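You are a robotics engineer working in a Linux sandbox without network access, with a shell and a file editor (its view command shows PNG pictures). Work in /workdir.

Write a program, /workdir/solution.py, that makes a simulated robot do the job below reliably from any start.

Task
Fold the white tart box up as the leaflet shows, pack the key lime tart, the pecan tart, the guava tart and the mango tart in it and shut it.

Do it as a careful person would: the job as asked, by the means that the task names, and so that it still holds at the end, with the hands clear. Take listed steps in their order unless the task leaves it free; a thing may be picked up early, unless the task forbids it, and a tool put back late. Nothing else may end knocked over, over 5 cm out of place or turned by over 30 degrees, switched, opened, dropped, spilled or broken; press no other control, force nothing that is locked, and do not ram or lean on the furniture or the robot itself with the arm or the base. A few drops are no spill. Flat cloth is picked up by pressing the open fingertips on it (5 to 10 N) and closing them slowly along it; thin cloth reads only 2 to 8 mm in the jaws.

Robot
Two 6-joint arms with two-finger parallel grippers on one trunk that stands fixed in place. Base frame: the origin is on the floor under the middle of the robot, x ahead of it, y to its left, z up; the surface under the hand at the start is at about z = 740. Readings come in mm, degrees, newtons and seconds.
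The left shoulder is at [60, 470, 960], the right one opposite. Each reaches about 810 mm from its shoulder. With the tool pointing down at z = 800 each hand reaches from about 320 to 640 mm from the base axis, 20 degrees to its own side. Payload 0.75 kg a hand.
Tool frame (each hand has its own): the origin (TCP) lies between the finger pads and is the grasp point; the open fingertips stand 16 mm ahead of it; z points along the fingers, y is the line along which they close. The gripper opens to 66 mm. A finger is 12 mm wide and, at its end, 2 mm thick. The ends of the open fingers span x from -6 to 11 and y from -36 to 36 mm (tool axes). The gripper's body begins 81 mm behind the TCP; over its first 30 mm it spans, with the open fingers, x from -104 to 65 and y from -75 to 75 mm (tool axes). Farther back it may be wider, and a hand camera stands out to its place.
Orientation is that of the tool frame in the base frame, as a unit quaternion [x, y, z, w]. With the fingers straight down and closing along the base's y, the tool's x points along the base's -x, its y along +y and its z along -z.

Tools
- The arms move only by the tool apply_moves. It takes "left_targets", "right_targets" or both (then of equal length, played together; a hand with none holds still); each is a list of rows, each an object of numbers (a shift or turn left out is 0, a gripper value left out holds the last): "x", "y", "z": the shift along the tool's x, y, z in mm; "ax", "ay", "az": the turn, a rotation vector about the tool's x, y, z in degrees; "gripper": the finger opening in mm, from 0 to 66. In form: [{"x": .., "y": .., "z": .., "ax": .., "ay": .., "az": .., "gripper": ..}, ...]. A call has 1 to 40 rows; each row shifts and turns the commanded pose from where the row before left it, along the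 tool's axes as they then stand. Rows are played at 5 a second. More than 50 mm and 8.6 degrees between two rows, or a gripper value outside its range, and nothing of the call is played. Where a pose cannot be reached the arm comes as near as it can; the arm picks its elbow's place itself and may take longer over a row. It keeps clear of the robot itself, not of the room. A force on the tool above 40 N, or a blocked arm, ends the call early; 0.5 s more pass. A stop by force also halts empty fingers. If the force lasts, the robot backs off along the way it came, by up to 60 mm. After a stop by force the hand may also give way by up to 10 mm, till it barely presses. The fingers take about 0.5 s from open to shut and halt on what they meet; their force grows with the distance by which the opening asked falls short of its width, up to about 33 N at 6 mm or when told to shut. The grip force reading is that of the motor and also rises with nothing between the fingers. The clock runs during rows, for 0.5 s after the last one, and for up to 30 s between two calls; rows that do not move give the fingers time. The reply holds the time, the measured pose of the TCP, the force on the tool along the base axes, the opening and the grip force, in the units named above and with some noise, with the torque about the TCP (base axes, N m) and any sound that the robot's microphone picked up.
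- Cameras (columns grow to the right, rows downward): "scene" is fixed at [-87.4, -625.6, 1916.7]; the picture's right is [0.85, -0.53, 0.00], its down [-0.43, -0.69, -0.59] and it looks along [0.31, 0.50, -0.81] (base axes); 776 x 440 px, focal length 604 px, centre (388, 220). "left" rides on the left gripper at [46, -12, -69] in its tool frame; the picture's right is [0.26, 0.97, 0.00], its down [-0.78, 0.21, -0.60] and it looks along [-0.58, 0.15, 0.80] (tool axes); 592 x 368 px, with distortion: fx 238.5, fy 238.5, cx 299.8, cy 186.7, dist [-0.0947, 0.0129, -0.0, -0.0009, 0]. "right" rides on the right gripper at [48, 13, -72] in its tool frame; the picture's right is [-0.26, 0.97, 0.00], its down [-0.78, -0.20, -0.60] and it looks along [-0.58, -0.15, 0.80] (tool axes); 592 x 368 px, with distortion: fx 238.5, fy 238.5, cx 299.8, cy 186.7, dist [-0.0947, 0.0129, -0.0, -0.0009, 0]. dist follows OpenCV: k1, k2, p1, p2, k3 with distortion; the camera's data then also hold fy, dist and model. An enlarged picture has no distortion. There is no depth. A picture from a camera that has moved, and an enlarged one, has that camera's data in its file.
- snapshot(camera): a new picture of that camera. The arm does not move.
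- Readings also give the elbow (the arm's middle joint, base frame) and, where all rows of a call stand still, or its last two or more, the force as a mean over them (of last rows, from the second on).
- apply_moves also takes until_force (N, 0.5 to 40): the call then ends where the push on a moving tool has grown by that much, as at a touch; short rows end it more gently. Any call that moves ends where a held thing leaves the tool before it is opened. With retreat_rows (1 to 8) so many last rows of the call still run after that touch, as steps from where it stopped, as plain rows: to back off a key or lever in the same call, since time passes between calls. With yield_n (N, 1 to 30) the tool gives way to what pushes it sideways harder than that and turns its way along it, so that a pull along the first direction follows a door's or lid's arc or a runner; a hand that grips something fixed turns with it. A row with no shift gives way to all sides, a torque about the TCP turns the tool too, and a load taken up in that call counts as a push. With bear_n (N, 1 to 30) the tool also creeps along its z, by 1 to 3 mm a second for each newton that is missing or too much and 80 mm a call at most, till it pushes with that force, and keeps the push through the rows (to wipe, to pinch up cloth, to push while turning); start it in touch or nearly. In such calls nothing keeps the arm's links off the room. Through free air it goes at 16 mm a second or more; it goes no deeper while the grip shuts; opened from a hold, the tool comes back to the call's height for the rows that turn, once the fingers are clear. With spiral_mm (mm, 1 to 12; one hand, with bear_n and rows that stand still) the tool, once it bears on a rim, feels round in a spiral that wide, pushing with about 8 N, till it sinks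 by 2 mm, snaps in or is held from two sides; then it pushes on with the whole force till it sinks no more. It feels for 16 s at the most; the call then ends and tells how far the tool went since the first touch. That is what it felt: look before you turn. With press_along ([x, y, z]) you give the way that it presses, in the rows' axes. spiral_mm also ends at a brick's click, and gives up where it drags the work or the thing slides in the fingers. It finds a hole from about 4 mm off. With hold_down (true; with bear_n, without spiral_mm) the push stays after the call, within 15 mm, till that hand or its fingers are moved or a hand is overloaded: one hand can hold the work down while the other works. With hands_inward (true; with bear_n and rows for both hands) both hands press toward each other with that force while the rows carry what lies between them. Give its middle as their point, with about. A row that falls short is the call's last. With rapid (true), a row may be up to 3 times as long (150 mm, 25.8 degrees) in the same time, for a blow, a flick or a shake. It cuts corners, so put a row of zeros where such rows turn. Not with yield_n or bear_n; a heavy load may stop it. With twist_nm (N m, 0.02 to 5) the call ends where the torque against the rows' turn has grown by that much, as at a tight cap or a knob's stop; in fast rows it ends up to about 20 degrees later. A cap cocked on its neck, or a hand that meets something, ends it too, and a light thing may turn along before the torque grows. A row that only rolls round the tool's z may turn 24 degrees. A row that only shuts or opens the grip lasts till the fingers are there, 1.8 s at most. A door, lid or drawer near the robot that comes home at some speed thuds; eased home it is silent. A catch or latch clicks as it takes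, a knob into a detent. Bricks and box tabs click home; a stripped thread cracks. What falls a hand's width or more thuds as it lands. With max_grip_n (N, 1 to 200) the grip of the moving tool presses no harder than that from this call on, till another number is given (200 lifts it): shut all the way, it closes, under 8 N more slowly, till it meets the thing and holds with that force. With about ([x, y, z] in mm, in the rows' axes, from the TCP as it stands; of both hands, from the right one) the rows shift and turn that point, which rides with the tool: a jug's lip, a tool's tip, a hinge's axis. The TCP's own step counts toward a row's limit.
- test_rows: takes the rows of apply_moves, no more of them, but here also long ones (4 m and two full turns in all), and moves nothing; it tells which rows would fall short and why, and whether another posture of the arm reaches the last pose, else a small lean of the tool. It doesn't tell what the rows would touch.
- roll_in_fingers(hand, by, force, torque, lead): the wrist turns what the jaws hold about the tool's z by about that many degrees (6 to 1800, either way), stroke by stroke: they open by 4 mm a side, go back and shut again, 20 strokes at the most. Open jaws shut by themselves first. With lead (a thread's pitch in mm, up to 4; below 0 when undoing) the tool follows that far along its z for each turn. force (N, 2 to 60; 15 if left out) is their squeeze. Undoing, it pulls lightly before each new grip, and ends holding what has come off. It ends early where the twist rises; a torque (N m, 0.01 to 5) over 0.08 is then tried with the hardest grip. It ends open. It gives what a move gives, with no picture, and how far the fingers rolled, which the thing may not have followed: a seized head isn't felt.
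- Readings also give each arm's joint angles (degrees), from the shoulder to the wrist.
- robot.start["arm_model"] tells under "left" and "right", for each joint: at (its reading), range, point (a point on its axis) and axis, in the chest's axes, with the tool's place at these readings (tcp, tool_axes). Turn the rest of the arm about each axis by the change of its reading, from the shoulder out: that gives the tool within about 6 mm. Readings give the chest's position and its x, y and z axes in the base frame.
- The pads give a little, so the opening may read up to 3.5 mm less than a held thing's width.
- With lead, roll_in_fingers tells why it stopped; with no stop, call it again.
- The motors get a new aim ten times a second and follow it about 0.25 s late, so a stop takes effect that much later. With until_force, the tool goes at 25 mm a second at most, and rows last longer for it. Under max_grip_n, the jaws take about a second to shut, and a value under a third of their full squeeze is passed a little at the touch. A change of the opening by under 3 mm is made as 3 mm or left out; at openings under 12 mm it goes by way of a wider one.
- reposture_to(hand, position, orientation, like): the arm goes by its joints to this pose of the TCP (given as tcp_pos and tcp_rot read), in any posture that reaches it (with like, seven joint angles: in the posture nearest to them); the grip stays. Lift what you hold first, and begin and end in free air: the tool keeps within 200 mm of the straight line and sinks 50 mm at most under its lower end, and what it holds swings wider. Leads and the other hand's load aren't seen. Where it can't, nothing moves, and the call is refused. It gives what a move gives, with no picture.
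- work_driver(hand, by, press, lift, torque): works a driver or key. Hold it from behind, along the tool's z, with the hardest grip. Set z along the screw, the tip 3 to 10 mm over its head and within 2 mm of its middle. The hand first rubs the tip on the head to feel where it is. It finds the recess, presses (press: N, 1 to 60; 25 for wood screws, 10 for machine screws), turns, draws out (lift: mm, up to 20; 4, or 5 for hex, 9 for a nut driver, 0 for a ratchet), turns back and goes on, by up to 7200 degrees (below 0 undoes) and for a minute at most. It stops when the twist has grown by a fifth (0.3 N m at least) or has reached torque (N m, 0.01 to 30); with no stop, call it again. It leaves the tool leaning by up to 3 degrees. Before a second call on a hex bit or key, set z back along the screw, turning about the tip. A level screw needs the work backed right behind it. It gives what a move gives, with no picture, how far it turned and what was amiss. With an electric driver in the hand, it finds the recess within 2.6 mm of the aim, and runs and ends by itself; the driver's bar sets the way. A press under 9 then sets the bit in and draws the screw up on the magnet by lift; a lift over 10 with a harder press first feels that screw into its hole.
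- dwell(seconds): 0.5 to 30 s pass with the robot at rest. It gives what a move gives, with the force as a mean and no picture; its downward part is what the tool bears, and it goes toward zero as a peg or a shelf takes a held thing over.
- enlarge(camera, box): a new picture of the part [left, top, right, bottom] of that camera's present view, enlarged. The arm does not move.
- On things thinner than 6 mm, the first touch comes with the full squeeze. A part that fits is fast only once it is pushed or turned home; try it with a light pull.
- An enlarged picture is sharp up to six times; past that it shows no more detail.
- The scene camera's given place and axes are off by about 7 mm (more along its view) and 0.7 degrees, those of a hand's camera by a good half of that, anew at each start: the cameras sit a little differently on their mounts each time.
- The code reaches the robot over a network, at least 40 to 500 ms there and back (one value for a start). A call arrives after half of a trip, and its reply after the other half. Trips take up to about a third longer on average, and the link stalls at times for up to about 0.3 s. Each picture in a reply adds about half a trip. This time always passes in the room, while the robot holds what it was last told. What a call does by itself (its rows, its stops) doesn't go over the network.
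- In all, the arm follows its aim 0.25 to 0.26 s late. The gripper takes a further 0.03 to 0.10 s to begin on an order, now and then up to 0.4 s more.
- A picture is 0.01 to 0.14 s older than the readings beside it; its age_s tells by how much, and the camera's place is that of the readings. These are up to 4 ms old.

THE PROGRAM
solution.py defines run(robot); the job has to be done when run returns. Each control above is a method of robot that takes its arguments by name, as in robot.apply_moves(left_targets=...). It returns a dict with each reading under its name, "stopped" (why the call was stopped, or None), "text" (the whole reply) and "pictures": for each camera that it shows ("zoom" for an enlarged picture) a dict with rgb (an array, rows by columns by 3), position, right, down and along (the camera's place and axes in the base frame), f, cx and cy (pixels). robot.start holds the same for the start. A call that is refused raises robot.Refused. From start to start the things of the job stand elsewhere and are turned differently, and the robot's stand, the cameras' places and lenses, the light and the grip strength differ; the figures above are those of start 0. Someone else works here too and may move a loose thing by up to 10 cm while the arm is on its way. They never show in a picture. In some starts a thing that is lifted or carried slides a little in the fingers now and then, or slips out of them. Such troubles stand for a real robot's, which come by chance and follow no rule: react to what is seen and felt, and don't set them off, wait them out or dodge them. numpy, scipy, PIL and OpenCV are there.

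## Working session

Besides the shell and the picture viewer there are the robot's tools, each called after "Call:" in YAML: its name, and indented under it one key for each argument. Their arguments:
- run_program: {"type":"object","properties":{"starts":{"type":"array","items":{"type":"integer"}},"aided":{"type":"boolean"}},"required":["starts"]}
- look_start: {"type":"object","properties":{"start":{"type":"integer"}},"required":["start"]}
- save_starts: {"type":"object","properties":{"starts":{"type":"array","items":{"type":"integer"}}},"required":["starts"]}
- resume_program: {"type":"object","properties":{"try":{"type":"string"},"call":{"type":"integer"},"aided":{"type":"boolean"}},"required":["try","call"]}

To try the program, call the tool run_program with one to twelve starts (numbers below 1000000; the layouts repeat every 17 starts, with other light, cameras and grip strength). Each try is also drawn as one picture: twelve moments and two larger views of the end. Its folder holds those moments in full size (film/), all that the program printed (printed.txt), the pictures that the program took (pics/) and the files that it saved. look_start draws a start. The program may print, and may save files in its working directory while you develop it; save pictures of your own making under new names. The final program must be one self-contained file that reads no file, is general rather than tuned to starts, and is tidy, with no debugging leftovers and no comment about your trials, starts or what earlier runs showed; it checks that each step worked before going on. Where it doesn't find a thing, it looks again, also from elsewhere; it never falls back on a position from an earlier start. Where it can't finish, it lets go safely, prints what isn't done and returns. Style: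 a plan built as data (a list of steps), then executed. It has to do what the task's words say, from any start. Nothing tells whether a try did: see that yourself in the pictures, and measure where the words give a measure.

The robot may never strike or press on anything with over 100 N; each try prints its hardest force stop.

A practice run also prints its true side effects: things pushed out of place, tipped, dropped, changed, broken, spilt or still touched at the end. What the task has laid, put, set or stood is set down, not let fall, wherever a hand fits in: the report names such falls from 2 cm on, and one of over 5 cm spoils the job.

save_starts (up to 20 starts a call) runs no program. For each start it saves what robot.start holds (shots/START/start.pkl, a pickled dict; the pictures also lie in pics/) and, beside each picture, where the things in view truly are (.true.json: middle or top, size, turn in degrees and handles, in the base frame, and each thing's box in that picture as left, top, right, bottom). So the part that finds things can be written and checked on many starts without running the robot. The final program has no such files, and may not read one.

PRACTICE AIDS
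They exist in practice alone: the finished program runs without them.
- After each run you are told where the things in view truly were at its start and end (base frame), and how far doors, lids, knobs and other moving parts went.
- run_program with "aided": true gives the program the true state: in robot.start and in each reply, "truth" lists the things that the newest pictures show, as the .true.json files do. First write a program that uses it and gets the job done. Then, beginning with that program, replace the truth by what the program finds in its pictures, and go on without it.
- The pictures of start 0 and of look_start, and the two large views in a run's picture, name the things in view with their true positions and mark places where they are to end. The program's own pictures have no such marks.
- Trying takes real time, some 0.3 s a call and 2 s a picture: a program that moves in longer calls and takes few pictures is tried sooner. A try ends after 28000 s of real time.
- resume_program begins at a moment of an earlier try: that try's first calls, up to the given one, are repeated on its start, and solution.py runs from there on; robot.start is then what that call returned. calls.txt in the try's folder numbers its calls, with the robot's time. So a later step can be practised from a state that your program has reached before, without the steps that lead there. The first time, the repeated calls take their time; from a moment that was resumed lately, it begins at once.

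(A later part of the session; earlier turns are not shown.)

```bash
cd /workdir && cat src/d_work.py
```

```text
# ---------------------------------------------------------------- where a script fits

TOP = solid(np.eye(3), (0, 0, 0), ((170, -500, TABLE - 30), (800, 800, TABLE)))
TRUNK = solid(np.eye(3), (0, 0, 0), ((-130, -130, 600), (130, 130, 833)))
POSE = ('x', 'y', 'yaw')
AMPLE, ENOUGH = 22., 9.


def posed(values, state=None):
    return {**(state or {}), **dict(zip(POSE, values))}


def pose_of(state):
    return np.array([state[name] for name in POSE], float)


class Room:
    """The room that the arms and the card have during a script, depending on where the box lies."""

    def __init__(self, job, script, nearest=295):
        self.job, self.aims, self.nearest = job, aims_of(script), nearest
        self.hands = np.concatenate([hand_solid(side, aim.tip, aim.R, aim.grip).points() for side, aim in self.aims])
        self.card = BOX.edge(posed((0, 0, 0), job.box)) - TABLE * Z

    def margins(self, pose):
        R, origin = placed(posed(pose))
        near, reach, turning = dict.fromkeys(SIDES, UNWOUND), dict.fromkeys(SIDES, AMPLE), AMPLE
        for side, aim in self.aims:
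            arm, aim = self.job.arms[side], carried(aim, R, origin)
            reach[side] = min(reach[side], arm.spare_reach(aim))
            if arm.spare_reach(aim) > -5:
                near[side] = arm.solve(aim, near[side])
                turning = min(turning, 2 * spare_turn(near[side]) - 6)
        hands, card = self.hands @ R.T + origin, self.card @ R.T + origin
        others = leaflet_solids(self.job.leaflet) + tin_solids(self.job.tin)
        return np.array([*reach.values(), turning, pose[0] - self.nearest, PLATE.distance(hands) - 6, TRUNK.distance(card)]
                        + [s.distance(points) + slack for s in others for points, slack in ((hands, 0), (card, 5))])

    def least(self, pose):
        return self.margins(pose).min()

    def best(self, usual, turning=True, ample=AMPLE):
        """The pose near a usual one that has ample room, or else the most; found by ever finer steps."""
        @functools.lru_cache(maxsize=None)
        def cost(change):
            return (np.maximum(ample - self.margins(usual + np.array(change) / (1, 1, 3)), 0) ** 3).sum() + 0.04 * np.dot(change, change)
        ways, change = np.array(list(itertools.product((0, -1, 1), (0, -1, 1), (0, -1, 1) if turning else (0,)))), (0, 0, 0)
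        for step in (32, 16, 8, 4, 2):
            last = None
            while change != last and cost(change) > 0:
                last, change = change, min(map(tuple, change + ways * step), key=cost)
        return usual + np.array(change) / (1, 1, 3)


# ---------------------------------------------------------------- working at the table

def gaze(arm, eye, target, azimuth):
    """The aim that puts a hand's camera at a place and has a target in the open part of its picture."""
    R = frame(target - eye, np.r_[cs(azimuth), 0]) @ rot(Y, 16)
    return Aim(eye - R @ (arm.mount[0] - TIP * Z), R, 66)


def rest(side):
    return Aim(np.array([330, 380 if side == 'left' else -380, 1040.]), leaning(0, 0, Y))


# Where each camera looks from, and at what, from the middle of the box.
ON_BASE = {'right': ((0, -190, 230), (0, -20, 10)), 'left': ((0, 110, 270), (0, 40, 0))}
ON_LID = {'right': ((0, -160, 250), (0, 60, 60)), 'left': ((0, 190, 400), (0, 150, 100))}
WALLS = ('front', 'back', 'lid', ('side', 1), ('side', -1))


class Job(Rig):
    """What is known of the things on the table, and the means to move among them and to move them."""

    def __init__(self, robot):
        super().__init__(robot)
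        self.box = self.leaflet = self.tin = self.tin_home = self.held = self.troubled = None
        self.sightings, self.poses_tried = [], {side: [] for side in SIDES}
        self.wary, self.lost = True, False

    def obstacles(self, side):
        known = ((self.box, BOX.solids), (self.leaflet, leaflet_solids), (self.tin, tin_solids))
        return [TOP, PLATE] + self.other(side).solids() + [s for state, solids in known if state for s in solids(state)]

    def travel(self, side, aim):
        """Goes to an aim by the joints, as directly as the things round it allow."""
        arm, things = self.arms[side], self.obstacles(side)
        ends, width = (arm.q, arm.joints(aim)), arm.width if aim.grip is None else aim.grip
        rooms = [(arm.tip(q)[0], gap(arm.solids(q, width), things)) for q in ends]

        def lifted(q, level):
            tip, R = arm.tip(q)
            higher = Aim(np.r_[tip[:2], max(tip[2], level)], R)
            return arm.solve(higher, q) if arm.spare_reach(higher) > 0 else q

        def through(corners):
            path = []
            for a, b in zip(corners, corners[1:]):
                count = int(np.ceil(max(np.abs(b - a).max() / 6.5, np.linalg.norm(arm.tip(b)[0] - arm.tip(a)[0]) / 36) - 1e-6))
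                path += [a + (b - a) * k / count for k in range(1, count + 1)]
            return path or [corners[-1]]

        def lack(path):
            return max(max(min(25, *(room + 0.3 * np.linalg.norm(arm.tip(q)[0] - tip) for tip, room in rooms))
                           - gap(arm.solids(q, width), things), 3 - spare_turn(q)) for q in path)
        aside = arm.joints(rest(side))
        detours = [[]] + [[np.r_[aside[:5], q[5]] for q in ends]]
        tried = []
        for detour, level in itertools.product(detours, (0, 850, 910, 980, 1060)):
            path = through([ends[0], lifted(ends[0], level), *detour, lifted(ends[1], level), ends[1]])
            tried.append((lack(path), path))
            if tried[-1][0] < 4:
                break
        worst, path = min(tried, key=lambda option: option[0])
        if worst > 15:
            raise Unreachable(f'no free way for the {side} hand')
        self.go({side: [Aim(*arm.tip(q), aim.grip) for q in path]}, 45, 8, free=True, squeeze=200)
        if np.linalg.norm(arm.tip(arm.q_read)[0] - aim.tip) > 15:
            arm.reset()
            self.settle(side, aim)

    def retire(self, side):
        if np.linalg.norm(self.arms[side].tip()[0] - rest(side).tip) > 10:
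            self.travel(side, rest(side))

    def vantage(self, side, eye, target):
        """Takes a camera to a place, or as near to it as the arm goes with ease."""
        arm, things = self.arms[side], self.obstacles(side)
        for share in (0, 0.12, 0.25, 0.45, 0.7):
            place = eye + (rest(side).tip + 60 * Z - eye) * share
            poses = arm.easy_poses([gaze(arm, place, target, azimuth) for azimuth in range(0, 360, 30)])
            for q in sorted(poses, key=lambda q: np.abs(q - arm.q).max() + 0.3 * abs(q[5])):
                if gap(arm.solids(q, 66), things) > 28:
                    return self.travel(side, Aim(*arm.tip(q), 66))
        self.retire(side)

    def view_from(self, side, eye, target):
        self.vantage(side, np.array(eye, float), np.array(target, float))
        return self.view(side)

    def fit_box(self, views, spread, creases):
        """Fits the box near its last known state; if the given creases aren't plainly as thought, tries all their angles."""
        def fitted(state):
            doubts = {name: 3 for name in BOX.names[1:] if state[name] or name in creases}
            return refine(BOX, views, state, {'x': 5, 'y': 5, 'yaw': 2, **doubts})
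        state = self.box
        if spread > 50:
            state = search(BOX, views, state, (spread, spread), 10, range(-36, 37, 4))
        fit = fitted(search(BOX, views, state, (min(spread, 50),) * 2, 4, range(-8, 9, 2)))
        if 'lid' in creases or not all(shown(fit, crease, 0.6) for crease in creases):
            state = fit.state
            for crease in creases:
                state = search_crease(views, state, crease)
            fit = max(fit, fitted(state), key=lambda option: option.count * option.share)
        return fit

    def look(self, creases=(), also=()):
        """Measures the box with both cameras, from other places too if need be. Says whether the creases were made out."""
        eyes, self.lost = ON_LID if self.box['back'] > 20 or self.box['flap'] else ON_BASE, True
        for swing, higher in ((0, 0), (35, 50), (-35, 100)):
            origin = placed(self.box)[1]
            for side, (eye, target) in eyes.items():
                self.vantage(side, origin + rot(Z, swing) @ eye + higher * Z, origin + target)
            views = [self.view(side, leaflet_solids(self.leaflet)) for side in eyes]
            fits = (self.fit_box(views, spread, [*creases, *also]) for spread in (44, 150))
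            fit = next((fit for fit in fits if fit.share > 0.58 and fit.count > 60), None)
            if fit:
                unseen = [crease for crease in (*creases, *also) if not shown(fit, crease, 0.5 if crease in WALLS else 0.33)]
                self.box, self.lost = {**fit.state, **{crease: self.box[crease] for crease in unseen}}, False
                if not set(unseen) & set(creases):
                    return True
        if self.lost:
            raise Trouble('the box cannot be made out')
        return False

    def glance(self, side):
        fit = refine(BOX, [self.view(side)], self.box, {'x': 6, 'y': 6, 'yaw': 2})
        looked_for = sum(len(m.found) for m in fit.matches)
        if looked_for > 25 and (fit.share < 0.35 or np.linalg.norm(spot(fit.state) - spot(self.box)) > 8):
            raise Moved('the box seems to have moved')

    def play(self, script):
        R, origin = placed(self.box)
        aims = [(side, carried(aim, R, origin)) for side, aim in aims_of(script)]
        for side, arm in self.arms.items():
            others = [hand_solid(s, aim.tip, aim.R, aim.grip) for s, aim in aims if s != side]
            if len(others) == len(aims) or others and gap(arm.solids(), others[::3]) < 45:
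                self.retire(side)
        for part in script:
            if isinstance(part, Travel):
                self.travel(part.side, carried(part.aim, R, origin))
            elif isinstance(part, Move):
                self.go({side: [carried(aim, R, origin) for aim in some] for side, some in part.aims.items()}, **part.options)
            elif isinstance(part, Grip):
                self.stay(part.side, part.rows, part.width, squeeze=part.squeeze)
            elif isinstance(part, Wait):
                self.call('dwell', seconds=part.seconds)
            elif self.wary:
                self.glance(part.side)

    def let_go(self):
        """Sets down a tart in hand, eases off, opens the fingers a little and draws both hands back along them."""
        way, self.held = self.held, None
        if way:
            with contextlib.suppress(Trouble):
                self.go({'right': way}, step=12)
        for side, arm in self.arms.items():
            tip, R = arm.tip()
            if gap(arm.solids()[:1], self.obstacles(side)) < 20:
                back = [Aim(tip - far * R[:, 2], R) for far in (20, 45, 70)]
                with contextlib.suppress(Trouble):
                    self.go({side: [Aim(tip, R)] * 2})
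                    self.stay(side, 3, min(arm.width + 16, 66), squeeze=200)
                    self.go({side: [Aim(tip, R)] + [aim for aim in back if arm.spare_reach(aim) > 0]}, step=12)

    def position(self, build, usual):
        """Has the box lie where a script fits, near its usual place if it must be moved."""
        for _ in range(7):
            room, standing = Room(self, build(self.box)), [s for s in (1, -1) if self.box['side', s] > 70]
            here = pose_of(self.box)
            if room.least(here) > ENOUGH:
                return
            goal = room.best(np.r_[usual[:2], usual[2] if standing else here[2]], bool(standing))
            if room.least(here) > room.least(goal) - 4:
                return
            if standing:
                self.carry(goal, standing)
            else:
                self.drag(goal[:2])
            self.look()
        raise Trouble('the box cannot be put where there is room')

    def drag(self, goal):
        """Slides the flat blank some way toward a place, under the left fingertips."""
        R, origin = placed(self.box)
        shift = goal - spot(self.box)
        far, way = min(np.linalg.norm(shift), 110), np.r_[unit(shift), 0] @ R

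        def script(point, closing):
            down, up = hold('left', point, leaning(0, 0, closing), 8, 66)
            pressed = down[-1].aims['left'][-1]
            end = pressed._replace(tip=pressed.tip + far * way)
            return down + [move('left', [end._replace(push=end.push + 4 * way)], step=8), move('left', [Aim(end.tip, end.R)]),
                           move('left', [Aim(end.tip + 60 * Z, end.R)], free=True)]
        options = [script(np.array([x, y, CARD]), closing) for x in (0, -45, 45) for y in (35, 170, -40) for closing in (Y, -Y, X, -X)]
        self.play(max(options, key=lambda option: Room(self, option, 0).margins(pose_of(self.box))[[0, 2, 4, 6]].min()))
        self.box = posed(spot(self.box) + 0.75 * far * unit(shift), self.box)

    def route(self, room, goal):
        """Poses that lead the box to a goal, each shifted to where there is room: (the least room, the poses)."""
        here = pose_of(self.box)
        count = int(max(np.linalg.norm(goal[:2] - here[:2]) / 50, abs(goal[2] - here[2]) / 10)) + 1
        poses, aside = [], np.zeros(3)
        for k in range(1, count):
            direct = here + (goal - here) * k / count
            poses.append(room.best(direct + 0.7 * aside, False, 15))
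            aside = poses[-1] - direct
        return min(map(room.least, [here, *poses, goal])), poses + [goal]

    def carry(self, goal, standing):
        """The left hand pinches a standing side and slides the box to a goal."""
        options, turned = [], wrap(goal[2] - self.box['yaw'])
        for s, closing, more in itertools.product(standing, (1, -1), (turned, turned - np.sign(turned) * 360)):
            above, on = grasp_side(self.box, s, closing)
            room = Room(self, [move('left', [above, on])], 220)
            start = self.arms['left'].easy_poses([carried(on, *placed(self.box))])
            if start and abs(more) < 230 and abs(start[0][5] + more) < 200:
                least, poses = self.route(room, np.r_[goal[:2], self.box['yaw'] + more])
                aims = [carried(on, *placed(posed(pose))) for pose in poses]
                if self.follows('left', start[0], aims):
                    options.append((min(least, 15) - 0.01 * abs(start[0][5]), above, on, aims))
        if not options:
            raise Unreachable('no hold to carry the box by')
        _, above, on, aims = max(options, key=lambda option: option[0])
        self.play([Travel('left', above), Look('left'), move('left', [on], free=True), Grip('left', 0, 4, 200)])
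        self.go({'left': aims}, step=12, spin=3, carrying=True)
        self.settle('left', aims[-1], carrying=True)
        self.box = posed(goal, self.box)
        self.stay('left', 3, 36)
        self.go({'left': [carried(above._replace(grip=None), *placed(self.box))]}, free=True)

    def follows(self, side, q, aims):
        try:
            for aim in aims:
                q = self.arms[side].joints(aim, q)
        except Unreachable:
            return False
        return True


def shown(fit, crease, least):
    count, share = support(fit, BOX.beyond(crease))
    return count >= 6 and share > least
```

```bash
cd /workdir && cat src/c_scripts.py
```

```text
# ---------------------------------------------------------------- scripts, in the box's axes (z from the table)

Travel = namedtuple('Travel', 'side aim')  # through free air, round everything
Look = namedtuple('Look', 'side')  # is the box still where it was?
Move = namedtuple('Move', 'aims options')
Grip = namedtuple('Grip', 'side width rows squeeze', defaults=(4, None))
Wait = namedtuple('Wait', 'seconds')

MIDDLE = (3, 0, 0)  # of the shut fingertips, in the tool's axes


def move(side, aims, **options):
    return Move({side: aims}, options)


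def both(left, right, **options):
    return Move({'left': left, 'right': right}, options)


def touch(point, R, where=MIDDLE, grip=None, push=(0, 0, 0)):
    """The aim that puts a place on the fingertips at a point."""
    return Aim(np.array(point, float) - R @ where, R, grip, np.array(push, float))


def carried(aim, R, origin):
    return Aim(R @ aim.tip + origin, R @ aim.R, aim.grip, R @ aim.push)


def aims_of(script):
    """Each (side, aim) of a script, with the opening that the fingers then have."""
    widths, out = dict.fromkeys(SIDES, 66), []
    for part in script:
        if isinstance(part, Grip):
            widths[part.side] = part.width
        for side, aims in ({part.side: [part.aim]} if isinstance(part, Travel) else getattr(part, 'aims', {})).items():
            for aim in aims:
                widths[side] = widths[side] if aim.grip is None else aim.grip
                out.append((side, aim._replace(grip=widths[side])))
    return out


def hold(side, point, R, force, width=0, above=65, where=None):
    """Fingertips that keep the card from sliding: the script that sets them down and the one that lifts them."""
    if where is None:
        where = min([(-3, 0, 0), (9, 0, 0)], key=lambda corner: (R @ corner)[2]) if width else MIDDLE

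    def at(height, push=0):
        return touch(point + height * Z, R, where, width, -push * Z)
    down = [Travel(side, at(above)), Look(side), move(side, [at(11)], free=True), move(side, [at(0), at(0, force)], step=5)]
    return down, [move(side, [at(0), at(above)], free=True)]


def one_finger(out, sideways, finger, along):
    """Aims for one open fingertip at a flat edge: so far out, so high, and rolled, yawed and leaning like a scoop."""
    corners = np.array([(-3, 33 * finger, 0), (9, 33 * finger, 0.)])

    def aim(far, high, roll, yaw, scoop, push=(0, 0)):
        R = rot(np.cross(sideways, out), yaw) @ rot(np.cross(Z, out), scoop) @ rot(np.cross(Z, sideways), roll) @ frame(-Z, finger * out)
        c = corners @ R.T
        tip = out * (far - (c @ out).min()) + sideways * (along - (c @ sideways).mean()) + Z * (high - c[:, 2].min())
        return Aim(tip, R, 66, out * push[0] + Z * push[1])
    return aim


def get_under(side, finger, edge):
    """Presses a fingertip against a flat edge and rocks it, so that the edge climbs on to it."""
    return [Travel(side, finger(edge + 10, 70, -2, 10, 5)), Look(side),
            move(side, [finger(edge + 10, 10, -2, 10, 5)], free=True),
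            move(side, [finger(edge + 8, 0, -2, 10, 5), finger(edge + 8, 0, -2, 10, 5, (0, -3))]
                 + [finger(edge, 0, -2, 10, 5, (-force, -3)) for force in (0, 4, 8, 11)], step=3),
            move(side, [finger(edge, 0, 25, 10, 5, (-11, -3))]
                 + [finger(edge - 0.5, 0, 25, yaw, scoop, (-11, -3)) for yaw, scoop in ((2, 8), (-3, 12), (-6, 16))], spin=3)]


def raise_side(box, s):
    """The right hand holds the base; the left gets under a side and bends it well past upright, for it springs back."""
    ahead = 1 if abs(wrap(box['yaw'])) < 90 else -1
    far = s * ahead > 0
    finger = one_finger(s * X, s * Y, s * ahead, 45 if far else -45)
    down, up = hold('right', np.array([-20 * s, -30 * ahead, CARD]), leaning(0, 35 * ahead, -ahead * X), 20, 66, 75)

    def arc(angle, force=4):
        along, across, steep = np.array(cs(angle)), np.array(cs(angle - 90)), np.array(cs(74))
        overlap = np.interp(angle, (10, 40, 74), (6, 7, 13))
        x, z = (91.4, 1.5) + 1.5 * across + 52.8 * along - overlap * (steep if angle < 74 else along)
        roll = 25 if far else np.interp(angle, (40, 110), (25, -15))
        return finger(x, max(z, 0), roll, -6, 16, -force * (across if angle > 74 else np.array(cs(-16))))
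    return down + get_under('left', finger, 144.2) + [
        move('left', [arc(10, 8), arc(15, 7), arc(20, 6), arc(30, 5)], step=3),
        move('left', [arc(angle) for angle in range(40, 141, 10)] + [arc(150, 6), arc(160, 12)], step=6), Wait(5),
        move('left', [arc(angle, 1) for angle in (140, 130, 120, 110)]
             + [finger(x, z, 25 if far else -5, -6, 16) for x, z in ((100, 42), (112, 50), (115, 80))], step=8)] + up


def fold_ear(box, s, end):
    """The left hand pinches an ear and twists it well past square."""
    c, n = cs(np.clip(box['side', s], 80, 90))
    up, inward, hinge = np.array([s * c, 0, n]), np.array([-s * n, 0, c]), np.array([s * 91.4, 76.4 if end > 0 else -80, 1.5])
    lean = 12 if (s, end) == (1, -1) else 0
    first = box['ear', s, end] + 10

    def aim(angle, height=33, grip=None):
        along = end * Y * cs(angle)[0] + inward * cs(angle)[1]
        R = frame(along * cs(lean)[1] - up * cs(lean)[0], np.cross(s * along, up))
        return Aim(hinge + up * height + along * (43 - 3 * s), R, grip)
    down, lift = hold('right', np.array([60 if (s, end) == (-1, -1) else -35, -175, CARD]), leaning(0, 35, Y), 10, above=40)
    return down + [Travel('left', aim(first, 85, 56)), Look('left'), move('left', [aim(first)], free=True),
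                   Grip('left', 0, squeeze=15), move('left', [aim(a) for a in np.linspace(first, 153, 28)], spin=7), Wait(4),
                   move('left', [aim(a) for a in np.linspace(153, 90, 11)], spin=7), Grip('left', 20, 3),
                   move('left', [aim(90, 85)], free=True)] + lift


def upright(y, z, lean, width, finger=0, push=(0, 0)):
    """An aim in the box's middle plane, closing along it; finger 1 is the one nearer the lid."""
    return touch((0, y, z), leaning(0, lean, Y), (3, finger * width / 2, 0), width, (0, *push))


def pin_base():
    return hold('left', np.array([0, 25, CARD + 1]), leaning(0, -28, Y), 22, above=80)


def raise_front(box):
    """The right hand gets under the end of the front and stands it up."""
    finger, (down, up) = one_finger(-Y, X, -1, 0), pin_base()

    def arc(angle):
        c, n = cs(angle)
        return finger(83.2 + 80 * c + 2 * n, 80 * n, 0, 0, 42)
    return down + get_under('right', finger, 192.7) + [
        move('right', [finger(191, 0, 25, -6, 28, (-4, -2)), finger(188, 0, 20, -6, 40, (-2, -1))], spin=3),
        move('right', [finger(178, 1, 10, 0, 42), finger(168, 8, 0, 0, 42)], step=4),
        move('right', [arc(angle) for angle in range(15, 96, 10)], step=8), Wait(2),
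        move('right', [arc(angle) for angle in (85, 70, 55, 45)] + [finger(200, 60, 0, 0, 42), finger(200, 80, 0, 0, 42)], step=12)] + up


LATCH_PULL = 70


def roll_front(box):
    """One finger rolls the inner wall over the other, which backs the front wall; then both squeeze them together."""
    down, up = pin_base()

    def arc(angle):
        c, n = cs(angle)
        return upright(-83.2 - 88 * c - 2 * n, 88 * n, 42, 66, 1)

    def over(angle):
        c, n = cs(angle)
        y, z = -83.2 + 6.9 * min(angle / 110, 1) + 36 * n - 2 * c, 54.5 + 36 * c + 2 * n
        lean = np.interp(angle, (0, 45, 90, 120, 150), (42, 35, 30, 20, 12))
        width = min(66, (y - np.interp(angle, (45, 90), (-105, -86))) / cs(lean)[0])
        return upright(y, z, lean, width, 1, (4 * max(c, 0.5), -3 * n))
    if box['rim'] + box['inner'] < 50:
        start = [upright(-178, 78, 42, 66, 1), upright(-165, 62, 42, 66, 1)]
        rise, first = [arc(angle) for angle in (50, 60, 70, 80)] + [over(0)], 15
    else:
        start = [over(75)._replace(tip=over(75).tip + shift) for shift in ((0, -70, 45), (0, -50, 0))]
        rise, first = [over(75)], 90
    tuck = [upright(y - pull * LATCH_PULL, z, lean, width, 1, (0, -3)) for y, z, lean, width, pull in
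            ((-53, 21, 10, 33, 0), (-56, 17, 6, 30, 1 / 3), (-57, 15, 0, 30, 2 / 3), (-57, 15, -10, 35, 1))]

    def pinch(z, lean, width, force=0):
        return upright(-80 - LATCH_PULL, z, lean, width, 0, (0, -force))
    return down + [Travel('right', start[0]), move('right', start[1:], free=True), move('right', rise, step=8),
                   move('right', [over(angle) for angle in [*range(first, 91, 15), 100, 110, 120, 130, 140]], step=5, spin=3),
                   move('left', [up[0].aims['left'][0], touch((0, 30, 25), leaning(0, -28, Y)), touch((0, 70, 115), leaning(0, -28, Y))]),
                   move('right', tuck, step=8, spin=3, squeeze=200),
                   move('right', [pinch(18, -10, 0, 3)] * 6 + [pinch(18, 0, 0, 3)], spin=3),
                   move('right', [pinch(18, 0, 0, 3)] * 3 + [pinch(12, 0, 0, 12), pinch(3, 0, 0, 12), pinch(3, 0, 0, 12)], step=3, squeeze=10),
                   move('right', [pinch(5, 0, 0)] + [pinch(5, 0, 30)] * 3 + [pinch(85, 0, 30)], free=True)]


def click_tabs(box):
    """A light pinch slides down the double wall and takes the tabs into their slots."""
    return [Travel('right', upright(-79.5, 85, 0, 36)), Look('right'), move('right', [upright(-79.5, 34, 0, 36)], free=True),
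            Grip('right', 0, 6, 10),
            move('right', [upright(-79.5, z, 0, 0, 0, (0, -force)) for z, force in ((34, 8), (34, 8), (24, 12), (14, 12))], step=3),
            move('right', [upright(-79.5, 14, 0, 0)] * 2 + [upright(-79.5, 14, 0, 30)] * 3 + [upright(-79.5, 85, 0, 30)], free=True)]


def press_rim(y, forces):
    """Both fingertips press on the top of the front wall."""
    def at(z, force=0):
        return touch((0, y, z), leaning(0, 0, -X), grip=66, push=-force * Z)
    return [Travel('right', at(105)), Look('right'), move('right', [at(80)], free=True), move('right', [at(57)], step=4),
            move('right', [at(57, force) for force in forces for _ in range(2)]), Wait(2),
            move('right', [at(57), at(90)], step=8, free=True)]


def raise_back(box):
    """The right hand tips the box by its front wall; the left gets under the lid and pushes it up past upright."""
    pivot, pinch = np.array([0, -84.7, 0]), upright(-80, 32, 0, 0)

    def tipped(tilt, force):
        Q = rot(X, tilt)
        return Aim(pivot + Q @ (pinch.tip - pivot), Q @ pinch.R, None, -force * Z)

    def arc(angle, radius, lean, tilt=0):
        c, n = cs(angle)
        point = np.array([0, 79.8 + radius * c + 4 * n, 1.5 + radius * n - 4 * c])
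        return touch(pivot + rot(X, tilt) @ (point - pivot), leaning(0, -lean, Y), grip=0)
    shares, ready = np.linspace(0, 1, 16)[1:], arc(-9, 290, 80, 30)
    return [Travel('left', ready), Travel('right', upright(-80, 85, 0, 40)), Look('right'),
            move('right', [upright(-80, 32, 0, 40)], free=True), Grip('right', 0, 5, 200),
            move('right', [tipped(0, 8), tipped(0, 3)] + [tipped(tilt, 3) for tilt in (10, 20, 30)], spin=3),
            move('left', [arc(-9, 265, 80, 30), arc(-7, 182, 80, 30)], free=True),
            both([arc(40 * k - 5, 182 + 6 * k, 80 - 5 * k, 30 * (1 - k)) for k in shares],
                 [tipped(30 * (1 - k), 3 + 7 * k) for k in shares], step=40, spin=8),
            move('left', [arc(*v) for v in ((50, 189, 70), (65, 190, 65), (80, 191, 60), (90, 192, 55), (103, 192, 50))], step=10), Wait(4),
            move('left', [arc(*v) for v in ((80, 191, 60), (65, 195, 65), (50, 200, 70), (40, 210, 70), (36, 280, 70))], step=15),
            move('right', [pinch]), Grip('right', 40), move('right', [upright(-80, 85, 0, 40)], free=True)]


def chain(angles, lengths, out=0):
    """Along back wall, lid and flap at these crease angles: the point that lies out from the last, and that one's slope."""
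    point, slope = np.array([79.8, 1.5]), 0
    for angle, length in zip(angles, lengths):
        slope += angle
        point = point + length * np.array(cs(slope))
    return np.r_[0, point + out * np.array(cs(slope - 90))], slope


def lid_axes(box, ahead=0):
    """The middle of the lid's hinge, the way along the lid and the way its inside faces."""
    hinge, slope = chain((box['back'] + ahead, box['lid']), (53.1, 0))
    return hinge, np.r_[0, cs(slope)], np.r_[0, cs(slope + 90)]


def hold_floor(y):
    return hold('right', np.array([0, y, CARD]), leaning(0, 20, -X), 20, 66, 80)


def twist_wing(box, s):
    """The left hand pinches a wing from the lid's end and twists it in."""
    (hinge, along, inside), (down, up), first = lid_axes(box), hold_floor(25), box['wing', s]

    def aim(angle, far=114, grip=None):
        out = s * X * cs(angle)[0] + inside * cs(angle)[1]
        return touch(hinge + 86.8 * s * X + far * along + 30 * out, frame(-along, np.cross(out, along)), grip=grip)
    return down + [Travel('left', aim(first, 185, 60)), Look('left'), move('left', [aim(first)], free=True), Grip('left', 0, 4, 200),
                   move('left', [aim(a) for a in np.linspace(first, 108, 19)], spin=7), Wait(2),
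                   move('left', [aim(a) for a in np.linspace(108, 70, 8)], spin=7), Grip('left', 24, 3),
                   move('left', [aim(70, 215)], free=True)] + up


def crease_wing(box, s):
    """One finger lifts the lid against its spring; the other, outside the wing, squeezes the wing almost flat on it."""
    down, up = hold_floor(25)

    def aim(width, angle, inset=27, far=113, back=0, push=0, lifted=21):
        (hinge, along, inside), (c, n) = lid_axes(box, lifted), cs(angle)
        across, inward = s * X * c + inside * n, inside * c - s * X * n
        R = frame(inward * cs(20)[1] - along * cs(20)[0], np.cross(s * inward, along))
        point = hinge + (86.8 - inset) * s * X - 1.5 * inside + far * along + across * width / 2 - back * inward
        return touch(point, R, (9 if s > 0 else -3, 0, 0), width, -push * s * X)
    squeeze = [aim(58, 39, push=1), aim(49, 48, push=2), aim(42, 59, push=3), aim(35, 70, push=3), aim(27, 78, 31, push=3)]
    return down + [Travel('left', aim(66, 27, far=215, back=70, lifted=10)), Look('left'),
                   move('left', [aim(66, 27, back=70, lifted=10)], free=True),
                   move('left', [aim(66, 27, lifted=10), aim(66, 33)], step=10, squeeze=200), move('left', squeeze, spin=3, step=4),
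                   Grip('left', 13, 25), Grip('left', 60),
                   move('left', [aim(66, 60, 20, lifted=12), aim(66, 60, 20, 215, lifted=12)], spin=7, free=True)] + up


def bend_flap(box):
    """The left hand pinches the flap and bends it only just past square: what springs back later holds the lid shut."""
    back, first, (down, up) = box['back'], box['flap'], hold_floor(0)

    def aim(wall, angle, far=27, grip=None):
        point, slope = chain((wall, box['lid'], angle), (53.1, 153.1, far))
        return touch(point, frame(np.r_[0, cs(slope + 180)], np.r_[0, cs(slope - 90)]), grip=grip)
    bend = [aim(back + (30 - back) * k, first + (98 - first) * k) for k in np.linspace(0, 1, 16)]
    ease = [aim(30 + (back - 30) * k, 98 - 43 * k) for k in np.linspace(0, 1, 8)]
    return down + [Travel('left', aim(back, first, 90, 66)), Look('left'), move('left', bend[:1], free=True), Grip('left', 0, 4, 200),
                   move('left', bend, spin=7), Wait(2), move('left', ease, spin=7), Grip('left', 50),
                   move('left', [aim(back, 55, 90)], free=True)] + up


def backstop(y, z, force=0):
    return touch((0, y, z), leaning(0, -45, Y), grip=0, push=-force * Y)


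def on_flap(ajar, angle, width, lean, far=26, out=2, force=4):
    """The outer finger on the flap; the other then lies over the lid."""
    point = chain((89, 91 - ajar, angle), (53.1, 153.1, far), out)[0]
    return touch(point, leaning(0, lean, Y), (3, -width / 2, 0), width, force * Y)


def on_lid(ajar, width, lean, out=2):
    return touch(chain((89, 91 - ajar), (53.1, 128), out)[0], leaning(0, lean, Y), (3, width / 2, 0), width)


def swing_lid(box):
    """The back of a right finger holds the front wall while the left hand swings the lid over; then the right takes the flap."""
    down = hold('right', np.array([0, -68, 54]), leaning(0, 55, Y), 15, above=42, where=(3, -2, 0))[0]
    back, lid, rim = box['back'], box['lid'], down[-1].aims['right'][0]

    def behind(wall, angle, far, lean):
        return touch(chain((wall, angle), (53.1, far), 4)[0], leaning(0, -lean, Y), grip=0)
    swing = [behind(back, lid + 3, 85, 75)] + [behind(max(back, wall), max(lid, angle), far, lean) for wall, angle, far, lean in (
        (60, 12, 87, 70), (75, 14, 88, 65), (90, 18, 90, 55), (90, 30, 92, 50), (90, 42, 94, 45), (90, 54, 95, 42), (90, 65, 96, 40))]
    return down + [
        Travel('left', behind(back - 12, lid, 240, 75)), move('left', [behind(back - 12, lid, 85, 75)], free=True),
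        move('left', swing, step=10), Wait(3),
        move('right', [rim, Aim(np.array([0, -78, 63]), rim.R), Aim(np.array([0, -140, 75]), rim.R),
                       Aim(np.array([0, -140, 135]), leaning(0, 35, Y), 50), on_flap(25, 57, 50, 25, out=22, force=0)], free=True),
        move('right', [on_flap(25, 57, 50, 25, force=0), on_flap(23, 66, 45, 25, force=0)], step=4),
        move('left', [Aim(swing[-1].tip + 25 * Z, swing[-1].R), backstop(115, 100), backstop(100, 42)], free=True)]


def shut_lid(box):
    """The left hand backs the box; the right bends the flap in and guides it down behind the front wall."""
    ajar = 180 - box['back'] - box['lid']
    guide = [(23, 80, 41, 27), (23, 92, 38, 29), (23, 103, 35, 31), (21, 110, 35, 32), (17, 110, 35, 34), (13, 107, 35, 35),
             (10, 104, 35, 25, 19), (7, 100, 35, 15, 12)]
    if ajar > 30:
        start = swing_lid(box)
    else:
        ajar, flap = max(ajar, 10), box['flap']
        start = [Travel('left', backstop(125, 90)), Travel('right', on_flap(ajar + 5, flap, 45, 30, out=30, force=0)), Look('right'),
                 move('left', [backstop(100, 42)], free=True), move('right', [on_flap(ajar, flap, 40, 30, out=8, force=0)], free=True)]
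        guide = [(ajar, 105, 35, 33)] + [pose for pose in guide[3:] if pose[0] <= ajar]
    return start + [
        move('left', [backstop(85, 42)], step=5), both([backstop(85, 42, 3)], [on_flap(*pose) for pose in guide], step=4),
        both([backstop(85, 42)], [on_lid(6, 50, 5), on_lid(5, 66, 0)], step=5), move('right', [on_lid(0, 66, 0)], step=4), Wait(4),
        both([backstop(130, 50)], [on_lid(0, 66, 0, 40)], step=8, free=True),
        both([backstop(300, 110)], [Aim(np.array([0, -150, 170]), leaning(0, 0, Y))], free=True)]


def grasp_side(box, s, closing):
    """The left hand's pinch on a standing side, near the card's centre of weight: (above it, on it)."""
    angle = np.clip(box['side', s] + 2, 80, 90)
    up = np.array([s * cs(angle)[0], 0, cs(angle)[1]])
    R = frame(-up, closing * X)
    return [Aim(np.array([s * 91.4, 30, 1.5]) + up * height, R, grip) for height, grip in ((90, 50), (32, None))]


def push_box(far):
    """Both fingertips push the shut box along, low on its front wall."""
    def at(y, z):
        return touch((0, y, z), leaning(0, 30, -X), grip=66)
    return [Travel('right', at(-108, 75)), Look('right'), move('right', [at(-102, 20)], free=True),
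            move('right', [at(far - 88, 20), at(far - 105, 22)], step=8), move('right', [at(far - 125, 80)], free=True)]
```

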